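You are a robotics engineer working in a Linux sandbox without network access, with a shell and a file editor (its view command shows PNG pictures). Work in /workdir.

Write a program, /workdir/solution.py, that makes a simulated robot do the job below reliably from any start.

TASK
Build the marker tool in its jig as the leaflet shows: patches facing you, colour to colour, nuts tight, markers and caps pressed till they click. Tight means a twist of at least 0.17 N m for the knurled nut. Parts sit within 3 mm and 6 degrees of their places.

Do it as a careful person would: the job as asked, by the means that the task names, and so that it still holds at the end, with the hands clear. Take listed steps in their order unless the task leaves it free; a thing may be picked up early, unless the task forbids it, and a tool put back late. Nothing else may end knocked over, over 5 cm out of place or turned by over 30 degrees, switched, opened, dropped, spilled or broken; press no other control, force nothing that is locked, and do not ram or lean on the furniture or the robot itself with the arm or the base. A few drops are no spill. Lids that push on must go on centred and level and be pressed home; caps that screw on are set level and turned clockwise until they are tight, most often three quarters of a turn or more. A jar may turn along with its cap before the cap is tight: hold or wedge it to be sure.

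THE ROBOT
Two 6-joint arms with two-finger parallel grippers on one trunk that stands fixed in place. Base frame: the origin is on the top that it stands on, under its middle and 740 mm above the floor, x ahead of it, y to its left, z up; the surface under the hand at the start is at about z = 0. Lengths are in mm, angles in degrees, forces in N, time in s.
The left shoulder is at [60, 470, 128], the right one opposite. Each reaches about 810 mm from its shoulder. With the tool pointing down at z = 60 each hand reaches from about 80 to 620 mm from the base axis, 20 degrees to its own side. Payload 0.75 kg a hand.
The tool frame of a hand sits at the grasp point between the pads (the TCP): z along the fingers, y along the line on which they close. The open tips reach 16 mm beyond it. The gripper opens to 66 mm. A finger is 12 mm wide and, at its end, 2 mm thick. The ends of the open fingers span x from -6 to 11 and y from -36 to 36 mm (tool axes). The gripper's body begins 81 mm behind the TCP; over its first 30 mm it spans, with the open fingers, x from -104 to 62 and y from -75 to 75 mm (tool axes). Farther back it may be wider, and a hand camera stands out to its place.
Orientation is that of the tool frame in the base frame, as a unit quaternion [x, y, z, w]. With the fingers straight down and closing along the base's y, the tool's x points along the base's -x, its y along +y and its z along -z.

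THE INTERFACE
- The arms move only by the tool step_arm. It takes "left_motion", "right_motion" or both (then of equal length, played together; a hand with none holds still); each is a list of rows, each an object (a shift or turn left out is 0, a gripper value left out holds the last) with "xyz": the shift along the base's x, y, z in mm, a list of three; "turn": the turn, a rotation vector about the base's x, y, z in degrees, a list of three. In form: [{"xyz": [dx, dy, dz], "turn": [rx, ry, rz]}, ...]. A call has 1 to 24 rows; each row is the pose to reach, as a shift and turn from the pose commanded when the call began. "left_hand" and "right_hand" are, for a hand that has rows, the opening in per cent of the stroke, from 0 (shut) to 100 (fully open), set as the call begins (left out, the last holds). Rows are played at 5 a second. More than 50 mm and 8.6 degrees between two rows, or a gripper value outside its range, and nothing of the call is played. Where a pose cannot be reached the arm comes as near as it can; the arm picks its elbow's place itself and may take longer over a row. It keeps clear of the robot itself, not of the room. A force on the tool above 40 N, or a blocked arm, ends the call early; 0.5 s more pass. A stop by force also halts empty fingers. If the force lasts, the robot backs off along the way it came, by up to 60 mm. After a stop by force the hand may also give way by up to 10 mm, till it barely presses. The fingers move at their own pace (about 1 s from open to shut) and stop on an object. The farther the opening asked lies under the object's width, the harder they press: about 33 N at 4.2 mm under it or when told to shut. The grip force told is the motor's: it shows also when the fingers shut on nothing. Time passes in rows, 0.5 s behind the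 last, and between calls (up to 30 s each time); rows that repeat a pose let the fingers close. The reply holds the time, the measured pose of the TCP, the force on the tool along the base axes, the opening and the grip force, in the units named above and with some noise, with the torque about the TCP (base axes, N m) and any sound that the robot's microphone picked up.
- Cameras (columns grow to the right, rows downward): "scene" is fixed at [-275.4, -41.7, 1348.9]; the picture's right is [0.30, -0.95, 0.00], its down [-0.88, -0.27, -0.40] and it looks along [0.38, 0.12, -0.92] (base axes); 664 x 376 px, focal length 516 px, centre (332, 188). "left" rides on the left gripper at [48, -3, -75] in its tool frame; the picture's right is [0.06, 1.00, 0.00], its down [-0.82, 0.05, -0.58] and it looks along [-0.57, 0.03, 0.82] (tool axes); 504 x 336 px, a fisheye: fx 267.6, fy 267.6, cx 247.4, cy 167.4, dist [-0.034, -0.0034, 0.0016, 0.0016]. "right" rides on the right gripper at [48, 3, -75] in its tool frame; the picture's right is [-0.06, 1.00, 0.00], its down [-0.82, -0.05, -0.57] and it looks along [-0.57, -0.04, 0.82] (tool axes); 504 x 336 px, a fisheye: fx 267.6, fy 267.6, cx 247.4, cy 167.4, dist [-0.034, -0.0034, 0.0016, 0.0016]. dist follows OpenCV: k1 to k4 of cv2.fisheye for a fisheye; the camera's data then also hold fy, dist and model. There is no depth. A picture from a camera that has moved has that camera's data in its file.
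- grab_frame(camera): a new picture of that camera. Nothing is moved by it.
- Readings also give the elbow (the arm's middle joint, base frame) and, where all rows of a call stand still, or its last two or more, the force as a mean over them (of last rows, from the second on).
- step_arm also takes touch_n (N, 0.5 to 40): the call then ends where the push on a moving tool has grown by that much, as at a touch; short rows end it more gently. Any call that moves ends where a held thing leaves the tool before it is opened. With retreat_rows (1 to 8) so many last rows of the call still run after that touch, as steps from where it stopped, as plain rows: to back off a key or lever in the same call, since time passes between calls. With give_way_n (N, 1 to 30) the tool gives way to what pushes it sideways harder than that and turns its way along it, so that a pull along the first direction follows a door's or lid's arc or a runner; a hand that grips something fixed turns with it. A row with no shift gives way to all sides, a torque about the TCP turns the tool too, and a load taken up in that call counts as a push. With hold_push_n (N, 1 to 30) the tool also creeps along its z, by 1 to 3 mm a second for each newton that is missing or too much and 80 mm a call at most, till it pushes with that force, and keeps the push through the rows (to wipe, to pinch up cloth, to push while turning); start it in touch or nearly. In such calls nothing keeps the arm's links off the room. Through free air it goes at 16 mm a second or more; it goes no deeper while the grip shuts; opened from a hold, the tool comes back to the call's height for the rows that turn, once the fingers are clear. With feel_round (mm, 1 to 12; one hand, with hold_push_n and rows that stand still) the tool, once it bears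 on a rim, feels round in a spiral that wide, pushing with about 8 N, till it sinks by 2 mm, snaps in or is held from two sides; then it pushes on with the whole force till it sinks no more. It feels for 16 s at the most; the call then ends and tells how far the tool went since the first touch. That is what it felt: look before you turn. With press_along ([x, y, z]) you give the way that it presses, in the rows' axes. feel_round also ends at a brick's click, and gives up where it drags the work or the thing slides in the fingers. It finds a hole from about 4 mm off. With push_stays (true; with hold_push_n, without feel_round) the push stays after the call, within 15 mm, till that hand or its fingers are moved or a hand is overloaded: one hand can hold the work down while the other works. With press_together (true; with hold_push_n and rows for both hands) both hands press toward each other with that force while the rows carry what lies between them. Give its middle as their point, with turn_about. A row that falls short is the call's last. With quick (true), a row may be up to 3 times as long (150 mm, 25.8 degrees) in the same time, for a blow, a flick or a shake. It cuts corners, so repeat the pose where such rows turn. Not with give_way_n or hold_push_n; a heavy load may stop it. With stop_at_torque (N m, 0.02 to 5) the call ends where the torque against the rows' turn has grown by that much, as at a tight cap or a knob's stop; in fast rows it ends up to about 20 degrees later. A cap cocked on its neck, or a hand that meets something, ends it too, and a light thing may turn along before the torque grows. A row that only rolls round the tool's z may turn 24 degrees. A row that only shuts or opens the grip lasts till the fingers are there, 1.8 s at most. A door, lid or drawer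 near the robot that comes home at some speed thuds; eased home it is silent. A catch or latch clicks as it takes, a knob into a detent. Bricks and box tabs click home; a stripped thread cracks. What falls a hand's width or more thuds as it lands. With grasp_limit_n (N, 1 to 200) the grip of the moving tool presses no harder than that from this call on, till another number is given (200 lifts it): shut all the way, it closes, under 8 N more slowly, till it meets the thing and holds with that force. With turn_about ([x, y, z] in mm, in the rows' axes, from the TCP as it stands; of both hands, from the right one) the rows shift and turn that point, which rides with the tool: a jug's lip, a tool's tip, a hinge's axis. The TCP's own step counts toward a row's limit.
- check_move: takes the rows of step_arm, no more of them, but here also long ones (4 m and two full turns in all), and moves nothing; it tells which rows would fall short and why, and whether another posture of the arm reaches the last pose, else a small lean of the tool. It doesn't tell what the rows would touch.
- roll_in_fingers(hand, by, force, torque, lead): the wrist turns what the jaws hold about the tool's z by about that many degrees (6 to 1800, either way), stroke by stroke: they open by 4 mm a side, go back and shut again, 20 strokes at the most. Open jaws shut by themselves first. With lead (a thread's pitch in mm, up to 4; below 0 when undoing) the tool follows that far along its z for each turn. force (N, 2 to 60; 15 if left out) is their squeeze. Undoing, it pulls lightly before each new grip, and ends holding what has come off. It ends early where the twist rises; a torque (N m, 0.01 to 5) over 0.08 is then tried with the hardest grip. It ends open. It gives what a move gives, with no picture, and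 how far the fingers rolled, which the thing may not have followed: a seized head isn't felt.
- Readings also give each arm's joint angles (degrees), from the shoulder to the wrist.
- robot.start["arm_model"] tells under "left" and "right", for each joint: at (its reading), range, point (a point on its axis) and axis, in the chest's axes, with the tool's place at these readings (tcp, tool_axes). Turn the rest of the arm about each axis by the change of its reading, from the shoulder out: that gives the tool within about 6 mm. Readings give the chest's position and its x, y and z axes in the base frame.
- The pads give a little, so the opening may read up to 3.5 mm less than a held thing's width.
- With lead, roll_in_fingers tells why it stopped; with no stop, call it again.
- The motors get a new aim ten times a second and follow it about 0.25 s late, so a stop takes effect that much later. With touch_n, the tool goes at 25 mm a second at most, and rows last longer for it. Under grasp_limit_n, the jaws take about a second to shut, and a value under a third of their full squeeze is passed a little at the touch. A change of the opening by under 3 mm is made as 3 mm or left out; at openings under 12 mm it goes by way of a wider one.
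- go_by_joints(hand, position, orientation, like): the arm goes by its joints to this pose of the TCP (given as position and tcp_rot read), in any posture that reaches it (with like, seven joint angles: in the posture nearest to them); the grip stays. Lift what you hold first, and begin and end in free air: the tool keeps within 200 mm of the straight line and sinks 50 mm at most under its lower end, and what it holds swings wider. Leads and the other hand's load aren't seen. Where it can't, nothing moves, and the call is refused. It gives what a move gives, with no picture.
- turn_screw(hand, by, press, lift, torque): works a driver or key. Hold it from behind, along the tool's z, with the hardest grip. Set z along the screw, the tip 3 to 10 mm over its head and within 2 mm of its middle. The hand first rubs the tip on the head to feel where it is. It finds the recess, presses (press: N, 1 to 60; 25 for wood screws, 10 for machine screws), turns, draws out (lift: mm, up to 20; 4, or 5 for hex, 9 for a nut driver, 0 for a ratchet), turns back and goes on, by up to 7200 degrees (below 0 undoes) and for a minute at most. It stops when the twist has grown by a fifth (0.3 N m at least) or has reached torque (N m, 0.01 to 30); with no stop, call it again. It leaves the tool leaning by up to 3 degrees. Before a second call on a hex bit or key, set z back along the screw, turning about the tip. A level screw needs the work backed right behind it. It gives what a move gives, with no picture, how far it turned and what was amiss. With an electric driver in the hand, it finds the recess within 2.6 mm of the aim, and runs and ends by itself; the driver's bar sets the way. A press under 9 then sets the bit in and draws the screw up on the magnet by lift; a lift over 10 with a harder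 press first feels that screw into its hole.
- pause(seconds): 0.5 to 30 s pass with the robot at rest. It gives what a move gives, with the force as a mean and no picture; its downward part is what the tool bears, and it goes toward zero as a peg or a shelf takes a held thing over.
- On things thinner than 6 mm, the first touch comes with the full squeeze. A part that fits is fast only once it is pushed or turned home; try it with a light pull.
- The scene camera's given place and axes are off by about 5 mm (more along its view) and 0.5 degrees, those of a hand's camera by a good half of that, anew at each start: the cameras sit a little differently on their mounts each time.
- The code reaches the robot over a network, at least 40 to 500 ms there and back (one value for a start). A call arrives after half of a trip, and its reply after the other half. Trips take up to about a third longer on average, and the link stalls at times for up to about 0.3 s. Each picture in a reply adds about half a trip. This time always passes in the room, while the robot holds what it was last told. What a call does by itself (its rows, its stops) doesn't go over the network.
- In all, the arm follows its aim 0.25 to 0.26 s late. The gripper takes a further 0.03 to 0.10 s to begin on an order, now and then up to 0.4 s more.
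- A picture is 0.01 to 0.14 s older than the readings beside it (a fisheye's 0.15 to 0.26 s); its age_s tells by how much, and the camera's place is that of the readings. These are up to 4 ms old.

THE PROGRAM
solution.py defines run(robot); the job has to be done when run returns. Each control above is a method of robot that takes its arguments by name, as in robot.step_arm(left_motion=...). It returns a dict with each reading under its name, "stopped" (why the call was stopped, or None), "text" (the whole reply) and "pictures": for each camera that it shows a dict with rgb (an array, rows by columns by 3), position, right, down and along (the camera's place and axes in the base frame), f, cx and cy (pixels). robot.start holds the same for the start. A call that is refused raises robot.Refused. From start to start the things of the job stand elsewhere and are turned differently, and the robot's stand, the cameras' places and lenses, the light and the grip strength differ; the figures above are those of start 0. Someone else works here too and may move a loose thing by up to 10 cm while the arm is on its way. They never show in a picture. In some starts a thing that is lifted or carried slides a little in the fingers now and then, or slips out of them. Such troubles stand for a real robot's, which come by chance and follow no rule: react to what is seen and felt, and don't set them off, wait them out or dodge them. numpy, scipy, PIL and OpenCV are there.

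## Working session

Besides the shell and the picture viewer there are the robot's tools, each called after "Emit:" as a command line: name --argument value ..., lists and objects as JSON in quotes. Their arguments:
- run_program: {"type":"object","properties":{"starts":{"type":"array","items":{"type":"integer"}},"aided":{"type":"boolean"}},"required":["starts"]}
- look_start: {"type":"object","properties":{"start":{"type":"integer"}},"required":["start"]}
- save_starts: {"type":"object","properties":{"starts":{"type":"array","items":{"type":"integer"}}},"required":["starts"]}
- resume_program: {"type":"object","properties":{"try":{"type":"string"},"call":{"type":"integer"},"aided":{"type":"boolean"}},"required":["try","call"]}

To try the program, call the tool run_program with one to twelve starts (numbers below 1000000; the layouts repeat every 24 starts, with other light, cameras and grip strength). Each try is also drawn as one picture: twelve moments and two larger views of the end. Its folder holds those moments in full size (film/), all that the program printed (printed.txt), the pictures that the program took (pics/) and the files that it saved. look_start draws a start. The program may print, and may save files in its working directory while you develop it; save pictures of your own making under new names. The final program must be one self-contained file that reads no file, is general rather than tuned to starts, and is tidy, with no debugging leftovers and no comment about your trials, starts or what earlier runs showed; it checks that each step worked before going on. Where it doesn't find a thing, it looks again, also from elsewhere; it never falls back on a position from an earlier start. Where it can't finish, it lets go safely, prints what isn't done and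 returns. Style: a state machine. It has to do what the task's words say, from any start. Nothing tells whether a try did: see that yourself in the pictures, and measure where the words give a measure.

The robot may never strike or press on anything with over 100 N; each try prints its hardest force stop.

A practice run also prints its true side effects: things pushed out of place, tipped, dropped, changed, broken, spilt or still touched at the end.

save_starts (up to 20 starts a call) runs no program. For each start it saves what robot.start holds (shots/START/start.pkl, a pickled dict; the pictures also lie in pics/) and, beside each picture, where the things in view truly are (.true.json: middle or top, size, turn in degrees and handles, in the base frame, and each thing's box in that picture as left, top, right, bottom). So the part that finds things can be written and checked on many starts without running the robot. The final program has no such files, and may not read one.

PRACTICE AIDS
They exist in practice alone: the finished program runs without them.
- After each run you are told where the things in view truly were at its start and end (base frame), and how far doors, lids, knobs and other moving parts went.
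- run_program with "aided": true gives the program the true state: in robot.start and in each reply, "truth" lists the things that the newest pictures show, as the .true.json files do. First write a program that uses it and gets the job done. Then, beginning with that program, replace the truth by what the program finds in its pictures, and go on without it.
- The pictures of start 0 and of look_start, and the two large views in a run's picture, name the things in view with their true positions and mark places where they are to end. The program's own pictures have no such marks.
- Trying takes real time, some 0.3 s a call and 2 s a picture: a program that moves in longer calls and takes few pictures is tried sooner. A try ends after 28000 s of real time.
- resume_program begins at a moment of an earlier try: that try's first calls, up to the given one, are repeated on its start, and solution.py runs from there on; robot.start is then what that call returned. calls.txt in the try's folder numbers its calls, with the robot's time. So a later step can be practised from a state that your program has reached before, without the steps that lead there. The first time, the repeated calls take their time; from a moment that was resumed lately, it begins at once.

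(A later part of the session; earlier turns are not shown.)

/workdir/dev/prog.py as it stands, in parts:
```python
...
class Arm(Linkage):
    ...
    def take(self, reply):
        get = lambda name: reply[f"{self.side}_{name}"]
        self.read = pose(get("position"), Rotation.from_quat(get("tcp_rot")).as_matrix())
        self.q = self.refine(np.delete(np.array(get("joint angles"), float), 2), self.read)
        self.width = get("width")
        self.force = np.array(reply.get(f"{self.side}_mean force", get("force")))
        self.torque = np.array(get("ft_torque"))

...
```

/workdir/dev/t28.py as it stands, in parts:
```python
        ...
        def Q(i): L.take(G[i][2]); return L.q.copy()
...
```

```bash
cd /workdir; ls -t dev | head -12; cat dev/t27.py 2>/dev/null | head -60; echo ------; cat dev/t28.py | head -50; echo -----; cat dev/off.py; cat dev/harness.py; cat dev/x12.py
```

```text
prog.py
t28.py
t27.py
t26.py
x14.py
t25.py
x13.py
t24.py
x12.py
t23.py
t22.py
t21.py
from off import *
import re,io,contextlib
prog.Job2=Job
for run in ('053_start105','054_start137','054_start125','055_start116'):
    marks=[(int(m[1]),m[2]) for m in re.finditer(r'\[(\d+) t=\d+\] (.*)',open(f'/workdir/runs/{run}/printed.txt').read())]
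    V=views_of(run,state(run,marks[0][0]).cell); D=log(run)
    for (a,_),(b,name) in zip(marks,marks[1:]):
        if 'marker' not in name: continue
        job=state(run,a); c=job.cell; job.step=[s for s in job.steps if str(s.part)==name][0]; m=job.anchor; part=job.part
        ks=[k for k in sorted(V) if a<k<=b and D['log'][k-1][2]['_arms'][0]['load']!='None'][1:]
        for k1,k2 in zip(ks[::2],ks[1::2]):
            part.T=V[k2].tool@D['log'][k2][2]['_arms'][0]['hold']; o=c.room.standing(m); E=c.drift(V[k2])@m.T; ax=about(2,azimuth(m.middle-V[k2].eye))
            with contextlib.redirect_stdout(io.StringIO()) as f:
                R=[anchor_pose(m,E,vs,o) for vs in ([V[k1]],[V[k2]],[V[k1],V[k2]])]
            print(run[:3],name,'drift',(E[:3,3]-m.T[:3,3])@ax,*[(T[:3,3]-m.T[:3,3])@ax for T in R],[l.split()[-1] for l in f.getvalue().splitlines()])
------
from off import *
import re,io,contextlib
prog.Job2=Job
# every swing of a cap: where the cap's rim was before and after, against the marker's nominal axis and its measured side
for run in ('053_start105','054_start137','054_start125','055_start116'):
    marks=[(int(m[1]),m[2]) for m in re.finditer(r'\[(\d+) t=\d+\] (.*)',open(f'/workdir/runs/{run}/printed.txt').read())]
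    c0=state(run,marks[0][0]).cell; V=views_of(run,c0); D=log(run); G=D['log']; L=c0.left
    for (a,_),(b,name) in zip(marks,marks[1:]+[(len(G),'orange cap')]):
        if 'cap' not in name: continue
        job=state(run,a); c=job.cell; job.step=[s for s in job.steps if str(s.part)==name][0]; m=job.anchor; part=job.part
        def Q(i): L.take(G[i][2]); return L.q.copy()
        for i in range(a+1,b-1):
            n,k,r=G[i]
            if n!='step_arm' or 'left_motion' not in k or r['_arms'][0]['load']!=name: continue
            hold=r['_arms'][0]['hold']; q0,q1=Q(i-1),Q(i); P0,P1=[(L.tool(q)@hold)[:3,3]-job.goal[:3,3] for q in(q0,q1)]
            d=G[i+1][2]['_arms'][0]['aim_q']-q0
            if not(20.5<P0[2]<28 and norm(P0[:2])<5 and d[1]>1 and P1[2]<22.5 and abs(d[2])<.6): continue
            ks=[k for k in sorted(V) if k<=i][-2:]; part.T=V[ks[1]].tool@hold; ax=about(2,azimuth(m.middle-V[ks[1]].eye))
            with contextlib.redirect_stdout(io.StringIO()): T=anchor_pose(m,m.T,[V[k] for k in ks],c.room.standing(m))
            lat=(place(T,(0,0,105))-place(m.T,(0,0,105)))@ax[:,1]
            print(run[:3],name[:6],'IN ' if P1[2]<16.5 else '   ','from',P0@ax-(0,lat,0),'to',P1@ax-(0,lat,0),'dq',q1-q0,'lat %.1f'%lat,'q4 %.0f'%q0[3])
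-----
import sys,pickle,glob,time,types
import numpy as np
np.set_printoptions(suppress=True,precision=2,linewidth=170)
SRC=''.join(open(f).read() for f in sorted(glob.glob('/workdir/src/*.py')))
import os; open('/workdir/dev/prog.%d'%os.getpid(),'w').write(SRC); os.replace('/workdir/dev/prog.%d'%os.getpid(),'/workdir/dev/prog.py'); sys.path.insert(0,'/workdir/dev'); sys.dont_write_bytecode=True
import prog; from prog import *
def load(name):
    D=pickle.load(open(f'/workdir/runs/{name}/log.pkl','rb'))
    cell=types.SimpleNamespace(robot=types.SimpleNamespace(start=D['start']))
    arms=[Arm(cell,h) for h in('left','right')]; views=[]
    for n,(c,k,r) in enumerate(D['log']):
        if 'left_position' in r:
            for a in arms: a.take(r)
        if c=='grab_frame' and k['camera']!='scene':
            v=View(arms[k['camera']=='right'],r['pictures'][k['camera']]); v.call=n+1; v.truth=r.get('truth'); views.append(v)
    return arms,views,D
def sheet(ims,cols,f='/workdir/v/a.png'):
    w=max(i.shape[1] for i in ims);h=max(i.shape[0] for i in ims); M=np.zeros((h*((len(ims)+cols-1)//cols),w*cols,3),np.uint8)
    for k,i in enumerate(ims): M[(k//cols)*h:(k//cols)*h+i.shape[0],(k%cols)*w:(k%cols)*w+i.shape[1]]=i if i.ndim==3 else i[...,None]
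    cv2.imwrite(f,M[...,::-1])
def ortho(views,o,ex,ey,w,h,s=5,mincos=0.5,grid=10,gain=1.6):
    o,ex,ey=map(lambda a:np.array(a,float),(o,ex,ey)); n=np.cross(ex,ey)
    u,v=np.meshgrid((np.arange(int(w*s))+.5)/s-w/2,h/2-(np.arange(int(h*s))+.5)/s); P=o+u[...,None]*ex+v[...,None]*ey
    L=[sample(V.rgb,V.project(P),cv2.INTER_CUBIC) for V in views if unit(V.eye-o)@n>mincos]
    A=(255*np.clip(np.median(L,0)*gain/255,0,1)**0.75).astype(np.uint8)
    for x in np.arange(-(w//2//grid)*grid,w/2,grid):
        for y in np.arange(-(h//2//grid)*grid,h/2,grid): cv2.circle(A,(int((x+w/2)*s),int((h/2-y)*s)),1+int(x==0 and y==0),(255,255,0) if x and y else (255,0,0),-1)
    return A
def load19():
    arms,views,D=load('009_start19'); fixes,Ts=pickle.load(open('/workdir/dev/c19.pkl','rb'))
    for a,f in zip(arms,fixes): a.fix[:]=f
    for v in views: v.locate()
    for v,T in zip(views,Ts): v.set_pose(T)
    return arms,views,D
def crop(v,p,r=45,s=4,gain=1.7):
    u=v.project(p) if len(p)==3 else np.array(p); M=np.array([[-s,0,(r+u[0])*s],[0,-s,(r+u[1])*s]])
    A=cv2.warpAffine(v.rgb,M,(2*r*s,2*r*s),flags=cv2.INTER_CUBIC)
    return (255*np.clip(A*gain/255,0,1)**0.75).astype(np.uint8),M
import os
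def cal(name,n=None):
    arms,views,D=load(name); f=f'/workdir/runs/{name}/cal.pkl'; views=views[:n]
    if not os.path.exists(f):
        use=[a for a in arms if any(v.arm is a for v in views)]
        pts=calibrate(use,views); pickle.dump(([a.fix for a in arms],[v.T for v in views],pts),open(f,'wb'))
    fixes,Ts,pts=pickle.load(open(f,'rb'))
    for a,x in zip(arms,fixes): a.fix[:]=x
    for v,T in zip(views,Ts): v.locate(); v.set_pose(T)
    return arms,views,pts
RUNS=['010_start%d'%s for s in(29,32,41,47,33,36)]
def big(r): return [Thing(k,SHAPES[k],T) for k,T in pickle.load(open(f'/workdir/runs/{r}/big.pkl','rb'))]
def to_mine(r):
    from truth import truth
    TR=truth(int(r.split('start')[1])); B={t.kind:t for t in big(r)}
    a=np.array([[t for t in TR if t['name'].endswith(n)][0]['centre'][:2] for n in('housing','plate','orange marker')]); b=np.array([B[k].T[:2,3] for k in('housing','plate','marker rack')])
    A,Bc=a-a.mean(0),b-b.mean(0); th=np.arctan2((A[:,0]*Bc[:,1]-A[:,1]*Bc[:,0]).sum(),(A*Bc).sum()); R=about(2,np.degrees(th))
    T=pose(np.r_[b.mean(0),0]-R@np.r_[a.mean(0),0],R)
    for t in TR: t['p']=place(T,t['centre'])
    return TR
import pickle as _pk
class _U(_pk.Unpickler):
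    def persistent_load(s,k):
        return None if k=='robot' else {} if k=='cache' else SHAPES[k[6:]] if k.startswith('shape:') else getattr(prog,k[6:])
def state(run,n): return _U(open('/workdir/runs/%s/state%d.pkl'%(run,n),'rb')).load()
def log(run): return pickle.load(open(f'/workdir/runs/{run}/log.pkl','rb'))
def trace(run,a=0,b=None,side='left'):
    D=log(run); L=Linkage(side); k0=side=='right'; G=D['log']
    for i,(n,k,r) in list(enumerate(G))[a:b]:
        if side+'_position' not in r or n=='grab_frame': print(D['first']+i+1,n); continue
        T=pose(r[side+'_position'],Rotation.from_quat(r[side+'_tcp_rot']).as_matrix()); q=L.refine(np.delete(np.array(r[side+'_joint angles'],float),2),T)
        aim=G[min(i+1,len(G)-1)][2]['_arms'][k0]['aim_q']; L.fix=r['_arms'][k0]['fix']
        print(D['first']+i+1,n[:4],len(k.get(side+'_motion',[])),L.tool(q)[:3,3],'d',twist_between(T,L.nominal(aim)).round(1),'dq',aim-q,'F',np.array(r.get(side+'_mean force',r[side+'_force'])),r[side+'_width'],r['stopped'] or '')
def pics(run,calls=None):
    D=log(run); return [list(r['pictures'].values())[0]['rgb'] for i,(n,k,r) in enumerate(D['log']) if n=='grab_frame' and (calls is None or D['first']+i+1 in calls)]
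def bright(i,g=1.7): return (255*np.clip(i*g/255,0,1)**0.75).astype(np.uint8)
def plot(curves,w=420,h=320,title=''):
    A=np.full((h,w,3),255,np.uint8); al=np.vstack([np.c_[x,y] for x,y in curves]); lo,hi=al.min(0),al.max(0); hi=np.maximum(hi,lo+1e-6)
    f=lambda p:np.c_[20+(p[:,0]-lo[0])/(hi[0]-lo[0])*(w-40),h-20-(p[:,1]-lo[1])/(hi[1]-lo[1])*(h-50)].astype(np.int32)
    for k,(x,y) in enumerate(curves):
        P=f(np.c_[x,y]); col=[(200,0,0),(0,130,0),(0,0,220),(200,120,0),(150,0,150),(0,150,150)][k%6]; cv2.polylines(A,[P],False,col,1,cv2.LINE_AA)
        for p in P: cv2.circle(A,tuple(map(int,p)),2,col,-1)
    cv2.putText(A,'%s x %.2f..%.2f y %.2f..%.2f'%(title,lo[0],hi[0],lo[1],hi[1]),(5,15),0,0.45,(0,0,0),1,cv2.LINE_AA); return A
def views_of(run,c):
    """views of a run's pictures, by call number, with the calibration of cell c"""
    D=log(run); out={}
    for i,(n,k,r) in enumerate(D['log']):
        if 'left_position' in r:
            for a in c.arms: a.take(r)
        if n=='grab_frame': out[D['first']+i+1]=View(c.arms[k['camera']=='right'],r['pictures'][k['camera']])
    return out
def drawn(v,th,r=45,s=4,gain=1.7,T=None):
    T=th.T if T is None else T; A,M=crop(v,place(T,th.shape.middle),r,s,gain)
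    for u in edge_samples(v,th.shape,T,spacing=2.5)[1]: cv2.circle(A,tuple(int(x) for x in M@np.r_[u,1]),1,(255,0,0),-1)
    return A


# ---- development harness
import pickle as _pk, time as _tm, threading as _th, os as _os, sys as _sys, faulthandler as _fh, traceback as _tb, io as _io
np.set_printoptions(suppress=True,precision=2,linewidth=170)
class _Rec:
    def __init__(s,robot):
        s._r=robot; s.start=robot.start; s.Refused=robot.Refused; s.log=[]; s.truth=robot.start.get('truth'); s.first=0; s.cell=None; s.time=0
    def __getattr__(s,name):
        if name.startswith('_'): raise AttributeError(name)
        def f(**k):
            r=getattr(s._r,name)(**k); s.truth=r.get('truth',s.truth); s.time=r.get('time_s',s.time); d=dict(r)
            if s.cell is not None: d['_arms']=[dict(aim_q=a.aim_q.copy(),fix=a.fix.copy(),hold=a.hold,load=str(a.load)) for a in s.cell.arms]
            s.log.append((name,k,d)); return r
        return f
    def save(s):
        _pk.dump(dict(start=s.start,log=s.log,first=s.first),open('log.pkl','wb'))
class _P(_pk.Pickler):
    def persistent_id(s,o):
        if isinstance(o,_Rec): return 'robot'
        if isinstance(o,Shape):
            for k,v in SHAPES.items():
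                if v is o: return 'shape:'+k
        if isinstance(o,dict) and any(isinstance(k,tuple) or k in('open','chroma') for k in o) and all(isinstance(v,(np.ndarray,tuple)) for v in o.values()): return 'cache'
        if isinstance(o,type) and o.__module__==Thing.__module__: return 'class:'+o.__name__
class _U(_pk.Unpickler):
    def persistent_load(s,k):
        return s.robot if k=='robot' else {} if k=='cache' else SHAPES[k[6:]] if k.startswith('shape:') else globals()[k[6:]]
def _keep(R,obj,note=''):
    n=R.first+len(R.log); _P(open('state%d.pkl'%n,'wb')).dump(obj); print('[%d t=%.0f] %s'%(n,R.time,note))
def _restore(R,run,n):
    u=_U(open('/workdir/runs/%s/state%d.pkl'%(run,n),'rb')); u.robot=R; R.first=n; o=u.load()
    c=o[0] if isinstance(o,tuple) else getattr(o,'cell',o); R.cell=c
    for a in c.arms:
        a.astray=bool(np.any(a.astray)); was=a.read[:3,3]; a.take(R.start)
        if norm(was-a.read[:3,3])>3: print('REPLAY DIVERGED',a.side,was,a.read[:3,3]); a.forget_aim()
    return o
_run0=run
def run(robot):
    R=_Rec(robot); t0=_tm.time()
    def dog():
        _tm.sleep(_LIMIT); print('WATCHDOG'); _sys.stdout.flush(); _fh.dump_traceback(); R.save(); _os._exit(3)
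    _th.Thread(target=dog,daemon=True).start()
    try: _run0(R)
    except Exception: print(_tb.format_exc()[-1500:])
    finally:
        R.save(); print('real %.0f s cpu %.0f s'%(_tm.time()-t0,_tm.process_time()))
_LIMIT=2400
def _STOP(job,where=None): return False
def run(robot):
    job=Job(robot); robot.cell=job.cell; job.run()
```

```bash
cd /workdir; cat src/c_view.py src/d_shapes.py
```

```text
# ------------------------------------------------------------------ pictures

class View:
    """A picture of a hand's fisheye camera, with the camera's true pose."""

    def __init__(self, arm, picture):
        self.arm, self.width, self.rgb = arm, arm.width, picture["rgb"]
        self.f, self.centre = picture["f"], np.array([picture["cx"], picture["cy"]])
        self.dist = np.asarray(picture["dist"], float)
        u, _, vt = np.linalg.svd(np.c_[picture["right"], picture["down"], picture["along"]])
        self.told = pose(picture["position"], u @ vt) @ inverse(arm.mount)
        self.near = arm.q.copy()
        arm.reading_bias.append(place(inverse(arm.read), self.told[:3, 3]))
        self.q = self.T = self.tool = None
        self.cache = {}
        self.locate()

    def locate(self):
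        self.q = self.arm.refine(self.near, self.told @ pose(-np.median(self.arm.reading_bias, axis=0)))
        self.set_pose(self.arm.camera(self.q))

    def set_pose(self, T):
        self.T, self.tool = T, T @ inverse(self.arm.true_mount())

    @property
    def eye(self):
        return self.T[:3, 3]

    def stretch(self, theta):
        t2, k = theta * theta, self.dist
        return 1 + t2 * (k[0] + t2 * (k[1] + t2 * (k[2] + t2 * k[3])))

    def pixels(self, local):
        """Where points given in the camera's axes show."""
        r = np.hypot(local[..., 0], local[..., 1]) + 1e-9
        theta = np.minimum(np.arctan2(r, local[..., 2]), 1.6)
        return self.centre + local[..., :2] * (self.f * theta * self.stretch(theta) / r)[..., None]

    def project(self, points):
        return self.pixels((np.asarray(points, float) - self.eye) @ self.T[:3, :3])

    def local_rays(self, uv):
        xy = (np.asarray(uv, float) - self.centre) / self.f
        r = np.hypot(xy[..., 0], xy[..., 1]) + 1e-12
        theta = r
        for _ in range(5):
            theta = r / self.stretch(theta)
        return np.concatenate([xy * (np.sin(theta) / r)[..., None], np.cos(theta)[..., None]], -1)

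    def rays(self, uv):
        return self.local_rays(uv) @ self.T[:3, :3].T

    def on_level(self, uv, z):
        rays = self.rays(uv)
        return self.eye + rays * ((z - self.eye[2]) / np.minimum(rays[..., 2], -1e-3))[..., None]

    def lens_mask(self):
        v, u = np.indices(self.rgb.shape[:2])
        return np.hypot(u - self.centre[0], v - self.centre[1]) < 1.03 * self.f


def sample(image, uv, interpolation=cv2.INTER_LINEAR):
    """An image's values at any array of pixel places; zero outside it."""
    flat = np.asarray(uv, np.float32).reshape(-1, 2)
    count = len(flat)
    flat = np.concatenate([flat, np.zeros((1024 - count % 1024, 2), np.float32)]).reshape(-1, 1024, 2)
    values = cv2.remap(image, flat, None, interpolation)
    return values.reshape((-1,) + image.shape[2:])[:count].reshape(np.shape(uv)[:-1] + image.shape[2:])


# --------------------------------------------------------------- calibration

FIX_SPREAD = np.array([1.0, 0.6, 0.8, 2, 2, 2.5, 3, 3, 3, 0.3, 0.3, 0.1, 4, 4, 3])
VIEW_SPREAD = np.array([0.35, 0.35, 0.35, 0.08, 0.08, 0.08])


def find_features(views):
    """Each view's SIFT features, leaving out the fingers, which are dark in all views."""
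    sift, found = cv2.SIFT_create(nfeatures=1100, contrastThreshold=0.01), []
    for view in views:
        same = np.array([v.rgb.max(2) for v in views if v.arm is view.arm])
        light = np.percentile(same, 80, axis=0)
        mask = cv2.erode((light > 0.5 * np.percentile(light, 80)).astype(np.uint8), np.ones((9, 9)))
        keys, marks = sift.detectAndCompute(cv2.cvtColor(view.rgb, cv2.COLOR_RGB2GRAY), mask)
        found.append((np.array([k.pt for k in keys]) - 0.25, np.sqrt(marks / marks.sum(1, keepdims=True))))
    return found


def match_pair(a, b, features_a, features_b, slack):
    """Pairs of features that look alike and whose rays meet, within slack radians, over the bench."""
    rays_a, rays_b, base = a.rays(features_a[0]), b.rays(features_b[0]), b.eye - a.eye
    alike = features_a[1] @ features_b[1].T
    if slack < 0.02:
        alike = np.where(np.abs(unit(np.cross(base, rays_a)) @ rays_b.T) < 2 * slack, alike, 0.0)
    i, j = np.arange(len(alike)), alike.argmax(1)
    second, best = np.sqrt(np.maximum(2 - 2 * np.partition(alike, -2, axis=1)[:, -2:], 0)).T
    keep = (best < 0.8 * second) & (best < 0.45) & (alike.argmax(0)[j] == i)
    i, j = i[keep], j[keep]
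    normal = np.cross(rays_a[i], rays_b[j])
    sine = np.linalg.norm(normal, axis=1) + 1e-9
    far_a, far_b = ((np.cross(base, r) * normal).sum(1) / sine ** 2 for r in (rays_b[j], rays_a[i]))
    height = a.eye[2] + far_a * rays_a[i, 2]
    keep = ((np.minimum(far_a, far_b) > 100) & (far_a < 900) & (np.abs(height - 120) < 160 + 600 * slack)
            & (np.abs(normal @ base) / sine < slack * np.maximum(far_a, far_b)))
    return i[keep], j[keep]


def link_tracks(views, features, slack):
    """Rows of (view, track, u, v) for the features that several views share."""
    parent = {}

    def root(key):
        while parent.setdefault(key, key) != key:
            key = parent[key]
        return key

    for m, n in itertools.combinations(range(len(views)), 2):
        for i, j in zip(*match_pair(views[m], views[n], features[m], features[n], slack)):
            parent[root((m, i))] = root((n, j))
    tracks = {}
    for key in list(parent):
        tracks.setdefault(root(key), []).append(key)
    tracks = [t for t in tracks.values() if len(t) > 2 and len({m for m, _ in t}) == len(t)]
    return np.array([(m, k, *features[m][0][i]) for k, t in enumerate(tracks) for m, i in t])


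def adjust_bundle(arms, views, seen, scales):
    """Fits the arms' corrections to the tracks. Returns the well seen points."""
    which, track, uv = seen[:, 0].astype(int), seen[:, 1].astype(int), seen[:, 2:]
    count, points_count, lens = len(views), track.max() + 1, views[0]
    size = 15 * len(arms) + 6 * count
    spread = np.r_[np.tile(FIX_SPREAD, len(arms)), np.tile(VIEW_SPREAD, count)]
    own, points = np.zeros((count, 6)), None
    for scale in scales:
        poses = np.array([twisted(v.arm.camera(v.q), t) for v, t in zip(views, own)])
        R, eye = poses[which, :3, :3], poses[which, :3, 3]
        if points is None:
            rays = np.einsum("nij,nj->ni", R, lens.local_rays(uv))
            across = np.eye(3) - rays[:, :, None] * rays[:, None]
            A, b = np.zeros((points_count, 3, 3)) + 1e-6 * np.eye(3), np.zeros((points_count, 3))
            np.add.at(A, track, across)
            np.add.at(b, track, np.einsum("nij,nj->ni", across, eye))
            points = np.linalg.solve(A, b[..., None])[..., 0]
        reach = points[track] - eye
        local = np.einsum("nji,nj->ni", R, reach)
        error = lens.pixels(local) - uv
        by_point = np.stack([(lens.pixels(local + 1e-3 * R[:, k]) - uv - error) * 1e3 for k in range(3)], -1)
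        by_view = np.concatenate([-by_point, np.radians(np.cross(by_point, reach[:, None]))], -1)
        weight = 4 / scale ** 2 / (1 + (error ** 2).sum(1) / scale ** 2) ** 2
        weigh = lambda A, B: weight[:, None, None] * (A.transpose(0, 2, 1) @ B)
        U, V = np.zeros((count, 6, 6)), np.zeros((points_count, 3, 3)) + 1e-5 * np.eye(3)
        W = np.zeros((count, points_count, 6, 3))
        pull_view, pull_point = np.zeros((count, 6, 1)), np.zeros((points_count, 3, 1))
        np.add.at(U, which, weigh(by_view, by_view))
        np.add.at(V, track, weigh(by_point, by_point))
        np.add.at(pull_view, which, weigh(by_view, error[..., None]))
        np.add.at(pull_point, track, weigh(by_point, error[..., None]))
        W[which, track] = weigh(by_view, by_point)
        V = np.linalg.inv(V)
        Y = (W @ V).transpose(0, 2, 1, 3).reshape(6 * count, -1)
        W = W.transpose(0, 2, 1, 3).reshape(6 * count, -1)
        S, chain = -Y @ W.T, np.c_[np.zeros((6 * count, size - 6 * count)), np.eye(6 * count)]
        for n, view in enumerate(views):
            rows, first = slice(6 * n, 6 * n + 6), 15 * arms.index(view.arm)
            S[rows, rows] += U[n]
            chain[rows, first:first + 15] = view.arm.camera_jacobian(view.q)
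        now = np.concatenate([arm.fix for arm in arms] + [own.ravel()])
        step = -np.linalg.solve(chain.T @ S @ chain + np.diag(spread ** -2.0),
                                chain.T @ (pull_view.ravel() - Y @ pull_point.ravel()) + now / spread ** 2)
        points -= (V @ (pull_point + (W.T @ (chain @ step)).reshape(-1, 3, 1)))[..., 0]
        for n, arm in enumerate(arms):
            arm.fix += step[15 * n:15 * n + 15]
        own += step[15 * len(arms):].reshape(-1, 6)
    for view, twist in zip(views, own):
        view.set_pose(twisted(view.arm.camera(view.q), twist))
    good = np.hypot(*error.T) < 1.2
    print(len(seen), good.sum(), np.bincount(which[good], minlength=count), np.sqrt((own ** 2).mean(0)).round(2))  # DEV
    return points[np.bincount(track[good], minlength=points_count) > 2]


def calibrate(arms, views):
    """Finds both arms' corrections from views of the bench. Returns points of the scene."""
    for view in views:
        view.locate()
    features = find_features(views)
    adjust_bundle(arms, views, link_tracks(views, features, 0.1), [24] * 2 + [12] * 2 + [6] * 3 + [3] * 3 + [1.5] * 3)
    return adjust_bundle(arms, views, link_tracks(views, features, 0.008), [3] * 2 + [1.5] * 3 + [1.0] * 3)


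# -------------------------------------------------------------------- shapes

EDGE_STEP = 1.0


def stroke(a, b):
    """Points and directions along a straight edge."""
    a, b = np.array(a, float), np.array(b, float)
    count = max(1, round(norm(b - a) / EDGE_STEP))
    return np.c_[a + (b - a) * ((np.arange(count) + 0.5) / count)[:, None], np.tile(unit(b - a), (count, 1))]


def ring(z, r, x=0.0, y=0.0):
    a = np.linspace(0, 2 * np.pi, max(12, round(2 * np.pi * r / EDGE_STEP)), endpoint=False)
    return np.c_[x + r * np.cos(a), y + r * np.sin(a), z + 0 * a, -np.sin(a), np.cos(a), 0 * a]


def outline(*corners):
    return np.vstack([stroke(a, b) for a, b in zip(corners, corners[1:] + corners[:1])])


def box_edges(x0, x1, y0, y1, z0, z1):
    corners = [(x0, y0), (x1, y0), (x1, y1), (x0, y1)]
    return np.vstack([outline(*[(x, y, z) for x, y in corners]) for z in (z0, z1)]
                     + [stroke((x, y, z0), (x, y, z1)) for x, y in corners])


class Shape:
    """Boxes (x0, x1, y0, y1, z0, z1), cylinders (x, y, z0, z1, r) and further edges marked on them.

    A smooth shape shows no edges but the marked ones; a clear one hides nothing.
    """

    def __init__(self, boxes=(), rounds=(), marks=(), smooth=False, clear=False):
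        self.boxes = np.array(boxes, float).reshape(-1, 3, 2)
        self.rounds = np.array(rounds, float).reshape(-1, 5)
        self.clear = clear
        edges = [box_edges(*b) for b in boxes] + [ring(z, r, x, y) for x, y, z0, z1, r in rounds for z in (z0, z1)]
        edges = np.vstack(edges)
        side = unit(np.cross(edges[:, 3:], np.where(np.abs(edges[:, 5:]) > 0.5, EX, EZ)))
        up = np.cross(edges[:, 3:], side)
        inside = sum(self.distance(edges[:, :3] + 0.2 * (a * side + b * up)) < 0 for a in (-1, 1) for b in (-1, 1))
        self.edges = np.vstack([edges[(inside % 2 == 1) & (not smooth)]] + list(marks))
        self.middle = (edges[:, :3].min(0) + edges[:, :3].max(0)) / 2
        self.radius = np.linalg.norm(edges[:, :3] - self.middle, axis=1).max()
        self.hull = edges[inside < 4][::5, :3]
        self.rims = edges[::3, :3]

    def distance(self, points):
        """Signed distance of points from the solid."""
        p, parts = points[..., None, :], []
        if len(self.boxes):
            out = np.maximum(self.boxes[..., 0] - p, p - self.boxes[..., 1])
            parts.append(np.sqrt((np.maximum(out, 0) ** 2).sum(-1)) + np.minimum(out.max(-1), 0))
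        if len(self.rounds):
            x, y, z0, z1, r = self.rounds.T
            a, b = np.hypot(p[..., 0] - x, p[..., 1] - y) - r, np.maximum(z0 - p[..., 2], p[..., 2] - z1)
            parts.append(np.hypot(np.maximum(a, 0), np.maximum(b, 0)) + np.minimum(np.maximum(a, b), 0))
        return np.concatenate(parts, -1).min(-1)

    def hides(self, eye, points, margin=-0.3):
        """Whether the solid, grown by a margin, stands between an eye and each point."""
        hidden = np.zeros(len(points), bool)
        if self.clear:
            return hidden
        d = (points - eye + 1e-7)[:, None]
        if len(self.boxes):
            a, b = (self.boxes[..., 0] - margin - eye) / d, (self.boxes[..., 1] + margin - eye) / d
            first, last = np.minimum(a, b).max(-1), np.maximum(a, b).min(-1)
            hidden |= ((first < last) & (first < 1) & (last > 0)).any(1)
        if len(self.rounds):
            x, y, z0, z1, r = self.rounds.T
            ex, ey, dx, dy, dz = eye[0] - x, eye[1] - y, d[..., 0], d[..., 1], d[..., 2]
            dd = dx * dx + dy * dy
            mid = -(ex * dx + ey * dy) / dd
            half = np.sqrt(np.maximum(mid * mid - (ex * ex + ey * ey - (r + margin) ** 2) / dd, 0))
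            a, b = (z0 - margin - eye[2]) / dz, (z1 + margin - eye[2]) / dz
            first, last = np.maximum(mid - half, np.minimum(a, b)), np.minimum(mid + half, np.maximum(a, b))
            hidden |= ((first < last) & (first < 1) & (last > 0)).any(1)
        return hidden

    def seen_edges(self, eye, stride=1):
        """The edges and the outlines of the cylinders that an eye can see."""
        edges = [self.edges]
        for x, y, z0, z1, r in self.rounds:
            far, toward = math.hypot(eye[0] - x, eye[1] - y), math.atan2(eye[1] - y, eye[0] - x)
            for a in (toward + math.acos(r / far), toward - math.acos(r / far)) if far > 1.5 * r else ():
                edges.append(stroke(*[(x + r * math.cos(a), y + r * math.sin(a), z) for z in (z0, z1)]))
        edges = np.vstack(edges)[::stride]
        return edges[~self.hides(eye, edges[:, :3])]


def turned_shape(*steps, **looks):
    """A part turned about its z axis, from steps (z0, z1, r)."""
    return Shape(rounds=[(0, 0, *step) for step in steps], **looks)


class Thing:
    def __init__(self, kind, shape, T=None, colour=None):
        self.kind, self.shape, self.T, self.colour = kind, shape, T, colour

    def __str__(self):
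        return f"{self.colour} {self.kind}" if self.colour else self.kind

    @property
    def middle(self):
        return place(self.T, self.shape.middle)

    @property
    def axis(self):
        return self.T[:3, 2]

    def distance(self, points):
        return self.shape.distance(place(inverse(self.T), points))

    def hides(self, eye, points, margin=1.0):
        back = inverse(self.T)
        return self.shape.hides(place(back, eye), place(back, points), margin)


# The hand, in the tool's axes. A finger's sections: z, x from, x to, inner face, outer face.
FINGER = np.array([[16, -2.5, 9, 0, 2], [-30, -20, 21, 1.5, 22], [-55, -30, 30, 3, 24], [-80, -22, 22, 3, 24]])
HAND_BALLS = np.array([(x, y, -94, 19) for x in (-18, 12) for y in range(-60, 61, 20)]
                      + [(50, 0, -79, 14), (-86, 0, -108, 29), (-66, 0, -110, 29), (0, 0, -125, 34),
                         (0, -22, -160, 40), (0, 22, -160, 40), (0, 0, -200, 48)], float)


def finger_points(width, heights, across=(0, 0.5, 1)):
    """Points on both fingers' faces."""
    x0, x1, inner, outer = (np.interp(-np.asarray(heights), -FINGER[:, 0], FINGER[:, k]) for k in (1, 2, 3, 4))
    return np.array([np.vstack([np.c_[x0 + t * (x1 - x0), side * (width / 2 + face), heights]
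                                for t in across for face in (inner, outer)]) for side in (-1, 1)])
```

```bash
cd /workdir/dev; python3 - <<'E'
s=open('t28.py').read()
s=s.replace("def Q(i): L.take(G[i][2]); return L.q.copy()","def Q(i):\n            while 'left_position' not in G[i][2]: i-=1\n            L.take(G[i][2]); return L.q.copy()")
open('t28.py','w').write(s)
E
timeout 500 python3 t28.py 2>&1 | tail -50
```

```text
053 teal c IN  from [ 0.33 -0.87 24.55] to [-0.18  0.06 14.37] dq [ 0.01  1.58  0.16 -0.06 -0.11 -0.2 ] lat -0.3 q4 54
053 purple     from [ 0.79  0.24 26.02] to [ 2.78  2.08 18.54] dq [ 0.    1.75 -0.1   0.5  -0.   -0.11] lat -1.9 q4 59
053 orange     from [-0.32  1.39 25.74] to [ 0.82  3.55 18.77] dq [ 0.01  1.76 -0.    0.47 -0.04  0.14] lat -2.0 q4 57
053 orange     from [ 0.76  2.   25.54] to [ 2.26  4.33 18.67] dq [ 0.04  1.94 -0.16  0.5   0.11  0.13] lat -1.9 q4 57
053 orange     from [-0.91  1.55 25.21] to [ 0.16  3.61 18.64] dq [ 0.09  1.72 -0.15  0.28 -0.01  0.34] lat -1.9 q4 57
053 orange     from [-0.34 -0.47 25.43] to [ 1.72  2.36 18.32] dq [-0.06  2.05  0.04  0.94 -0.01  0.02] lat -1.7 q4 56
053 orange     from [ 0.12  2.66 25.2 ] to [ 1.51  5.64 18.75] dq [-0.01  1.95 -0.23  0.57  0.11 -0.1 ] lat -2.1 q4 57
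054 teal c     from [ 2.23  0.54 23.92] to [ 3.21 -1.05 20.37] dq [-0.06  1.16 -0.13 -0.67  0.35 -0.13] lat 0.0 q4 -52
054 purple     from [ 2.05 -0.16 24.17] to [ 4.23  0.24 19.69] dq [-0.05  1.1   0.08  0.95 -0.19 -0.09] lat -0.4 q4 55
054 purple     from [ 0.79 -0.45 23.46] to [ 1.67 -0.11 19.93] dq [-0.17  0.82  0.02  0.49  0.09  0.24] lat -0.5 q4 57
054 purple     from [ 0.9  -0.47 23.36] to [ 2.77 -0.23 19.94] dq [ 0.02  0.96 -0.06  0.58 -0.02 -0.25] lat -0.6 q4 57
054 purple     from [ 0.59 -1.22 25.04] to [ 3.53  0.57 19.98] dq [ 0.19  1.21  0.16  0.93 -0.81 -0.61] lat -0.6 q4 57
054 purple     from [ 1.73  0.76 23.79] to [ 3.7   1.49 19.86] dq [ 0.03  1.06 -0.09  0.48 -0.14  0.1 ] lat -0.5 q4 56
054 purple IN  from [ 0.47 -0.29 24.34] to [ 0.93  0.48 14.49] dq [ 0.05  1.76 -0.04 -0.37  0.02  0.69] lat 0.1 q4 57
054 orange     from [ 2.19 -0.57 23.08] to [ 4.37  1.48 20.03] dq [ 0.04  1.47 -0.2   0.84  0.33  0.21] lat -0.0 q4 52
054 orange     from [ 2.97 -0.46 24.54] to [ 5.43  2.02 20.14] dq [ 0.13  1.74 -0.19  0.85  0.23  0.1 ] lat 0.2 q4 53
054 orange     from [ 2.62  0.08 23.75] to [ 4.59  2.26 20.07] dq [-0.12  1.49  0.05  1.06  0.21 -0.03] lat -0.3 q4 53
054 orange IN  from [ 1.6  -0.26 24.18] to [ 1.59  1.46 14.74] dq [ 0.1   2.2  -0.1  -0.02  0.06 -0.04] lat 0.5 q4 52
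054 teal c IN  from [ 0.87 -0.41 22.75] to [ 0.12  0.71 11.68] dq [ 0.04  1.77  0.03 -0.11 -0.11 -0.19] lat -0.0 q4 51
054 purple     from [ 2.86 -0.33 23.55] to [ 6.2   1.77 20.78] dq [ 0.2   1.12 -0.23  0.79 -0.28  0.03] lat 0.7 q4 58
054 purple     from [ 3.27 -0.28 24.03] to [ 6.65  0.56 20.5 ] dq [ 0.06  1.36 -0.18  1.01  0.23 -0.21] lat 0.4 q4 58
054 purple     from [ 3.71  0.01 23.48] to [ 6.89  2.   20.84] dq [ 0.01  1.36 -0.39  0.87  0.2  -0.  ] lat 0.5 q4 59
054 purple     from [ 1.76 -0.11 22.7 ] to [ 4.92  1.7  20.48] dq [-0.04  1.18 -0.2   1.11  0.11 -0.25] lat 0.6 q4 58
054 purple     from [ 2.04 -1.43 23.72] to [ 5.43  0.02 20.58] dq [ 0.06  1.24 -0.11  1.09 -0.03 -0.18] lat 0.4 q4 58
054 purple     from [ 2.61  0.83 23.75] to [ 5.29  3.65 20.57] dq [ 0.    1.24 -0.24  0.83 -0.22  0.25] lat 0.2 q4 58
054 purple IN  from [ 0.37 -0.99 22.7 ] to [ 1.47  0.52 13.34] dq [ 0.12  1.72  0.06  0.13 -0.27 -0.15] lat 0.5 q4 58
054 orange IN  from [ 1.43 -0.62 23.01] to [ 1.61  0.38 13.81] dq [ 0.13  1.81  0.01 -0.15 -0.08  0.09] lat 1.4 q4 54
055 teal c     from [ 1.27 -0.18 24.02] to [ 2.48  2.4  20.15] dq [-0.01  0.98  0.15  0.96 -0.08 -0.02] lat -0.3 q4 49
055 teal c     from [ 2.46 -0.52 22.52] to [ 3.28  3.09 20.21] dq [-0.03  1.06 -0.2   1.21  0.09  0.04] lat -0.3 q4 49
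055 teal c     from [ 0.21 -0.12 23.28] to [ 0.89  2.18 20.07] dq [-0.01  0.96 -0.06  0.81  0.07  0.13] lat -0.3 q4 50
055 teal c     from [ 2.94 -0.38 23.68] to [ 4.11  2.64 20.48] dq [ 0.    1.21 -0.15  1.14  0.24 -0.08] lat -0.5 q4 50
055 teal c IN  from [ 0.15 -0.28 20.88] to [-0.35  1.38 10.96] dq [ 0.02  1.76 -0.04  0.16 -0.05 -0.08] lat -0.9 q4 51
055 teal c     from [ 0.72  0.72 21.8 ] to [ 1.22  2.39 20.31] dq [-0.04  0.97 -0.31  0.88  0.53  0.2 ] lat -0.1 q4 50
055 teal c     from [ 1.4  -1.57 22.51] to [ 2.71  1.38 20.36] dq [ 0.    0.89 -0.01  1.12  0.03 -0.01] lat -1.0 q4 51
055 teal c     from [ 1.35 -0.24 22.5 ] to [ 2.39  1.79 20.57] dq [-0.02  1.05 -0.17  1.1   0.43  0.35] lat -0.5 q4 51
055 teal c     from [ 0.94 -0.02 21.71] to [ 2.57  3.01 20.43] dq [ 0.05  0.97 -0.1   1.36  0.27  0.21] lat -0.3 q4 53
055 teal c     from [ 1.24 -0.51 23.26] to [ 2.11  0.92 20.41] dq [-0.01  0.84  0.09  0.75  0.19 -0.27] lat -0.5 q4 53
055 teal c     from [ 1.13  0.47 21.46] to [ 2.38  2.16 20.61] dq [-0.06  1.1  -0.14  1.39  0.77 -0.06] lat -0.2 q4 53
055 teal c     from [ 0.2  -1.28 21.01] to [ 0.88  1.35 20.62] dq [-0.06  1.06 -0.33  1.37  0.63 -0.04] lat -0.3 q4 54
055 teal c     from [ 2.47 -0.22 22.2 ] to [ 2.94  2.22 20.19] dq [ 0.    1.24 -0.25  1.26  0.59 -0.  ] lat -0.6 q4 57
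055 teal c IN  from [-0.53  0.32 23.38] to [-1.44  1.39 12.13] dq [-0.03  1.9   0.07  0.04 -0.05  0.01] lat -0.3 q4 60
055 purple     from [ 0.35 -0.54 22.36] to [ 1.3   1.56 20.15] dq [-0.    0.73 -0.07  0.65  0.02 -0.03] lat 0.5 q4 42
055 purple IN  from [ 1.04 -0.87 24.54] to [ 0.29 -0.14 16.  ] dq [ 0.03  1.5  -0.01 -0.12 -0.01  0.14] lat 0.7 q4 42
055 purple IN  from [-0.91 -0.65 24.45] to [-1.34  0.67 15.05] dq [ 0.06  1.74 -0.05  0.02  0.02 -0.  ] lat 0.5 q4 42
055 purple     from [ 1.92 -0.19 25.06] to [ 3.17  1.78 20.3 ] dq [ 0.01  1.33 -0.1   0.75  0.29 -0.1 ] lat 0.5 q4 42
055 purple     from [-1.99 -0.4  23.57] to [-0.02  1.65 20.25] dq [ 0.05  1.24 -0.17  0.96  0.43  0.22] lat 0.4 q4 42
055 purple     from [ 0.59  0.44 23.99] to [ 2.8   2.99 20.08] dq [0.07 1.15 0.02 1.   0.09 0.33] lat 0.4 q4 42
055 purple     from [ 0.08 -1.25 22.68] to [ 2.57  1.61 20.13] dq [ 0.15  0.89 -0.03  0.95  0.04 -0.05] lat 1.5 q4 42
055 purple IN  from [ 0.14 -0.04 23.96] to [ 0.08  0.77 14.66] dq [ 0.1   1.69  0.01 -0.02  0.07  0.05] lat -0.0 q4 42
```

```bash
cd /workdir; for r in runs/054*; do tail -2 $r/printed.txt; python3 - <<E
import re
L=open('$r/calls.txt').read().splitlines()
print(len(L), sum('grab_frame' in l for l in L), L[-1][:100])
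E
grep -E "^\[" $r/printed.txt | tr '\n' ';'; echo; done; cat dev/build.py dev/final.py dev/brief.sh
```

```text
the marker tool is built
real 808 s cpu 104 s
809 200 809 1247.3 s step_arm
[];[45 t=65] housing;[67 t=140] spring;[94 t=183] housing;[125 t=229] spring;[155 t=270] spring;[183 t=314] spring;[212 t=351] teal plunger;[233 t=379] purple plunger;[261 t=413] orange plunger;[282 t=439] plate;[369 t=583] nut;[387 t=612] nut;[475 t=755] nut;[507 t=793] teal marker;[536 t=833] purple marker;[563 t=870] orange marker;[587 t=918] teal cap;[591 t=924] teal cap;[600 t=940] teal cap;[635 t=987] teal cap;[653 t=1019] purple cap;[750 t=1144] purple cap;[775 t=1188] orange cap;[808 t=1242] orange cap;
the marker tool is built
real 910 s cpu 99 s
876 199 876 1398.3 s step_arm
[];[45 t=71] housing;[69 t=147] spring;[100 t=191] housing;[139 t=248] spring;[148 t=268] spring;[156 t=280] spring;[186 t=324] spring;[222 t=379] spring;[251 t=423] spring;[271 t=453] teal plunger;[292 t=485] purple plunger;[318 t=523] orange plunger;[343 t=562] plate;[427 t=705] nut;[544 t=905] nut;[572 t=942] teal marker;[600 t=984] purple marker;[625 t=1021] orange marker;[679 t=1099] teal cap;[703 t=1145] purple cap;[806 t=1293] purple cap;[875 t=1393] orange cap;
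import sys,glob
src=''.join(open(f).read() for f in sorted(glob.glob('/workdir/src/*.py')))
extra=''.join(open('/workdir/dev/'+f).read() for f in sys.argv[1:])
open('/workdir/solution.py','w').write(src+'\n'+extra+open('/workdir/dev/harness.py').read())
compile(open('/workdir/solution.py').read(),'s','exec')
import glob,re
src=''.join(open(f).read() for f in sorted(glob.glob('/workdir/src/*.py')))
out=''.join(l for l in src.splitlines(True) if not l.rstrip().endswith('# DEV'))
open('/workdir/solution.py','w').write(out); compile(out,'s','exec'); print(len(out.splitlines()),'lines')
#!/bin/bash
grep -vE "^  (hold|anchor|aligned|roll|nut|tighten|pick|sink|press|HEARD snap|grip)" /workdir/runs/$1*/printed.txt | cut -c1-200
```

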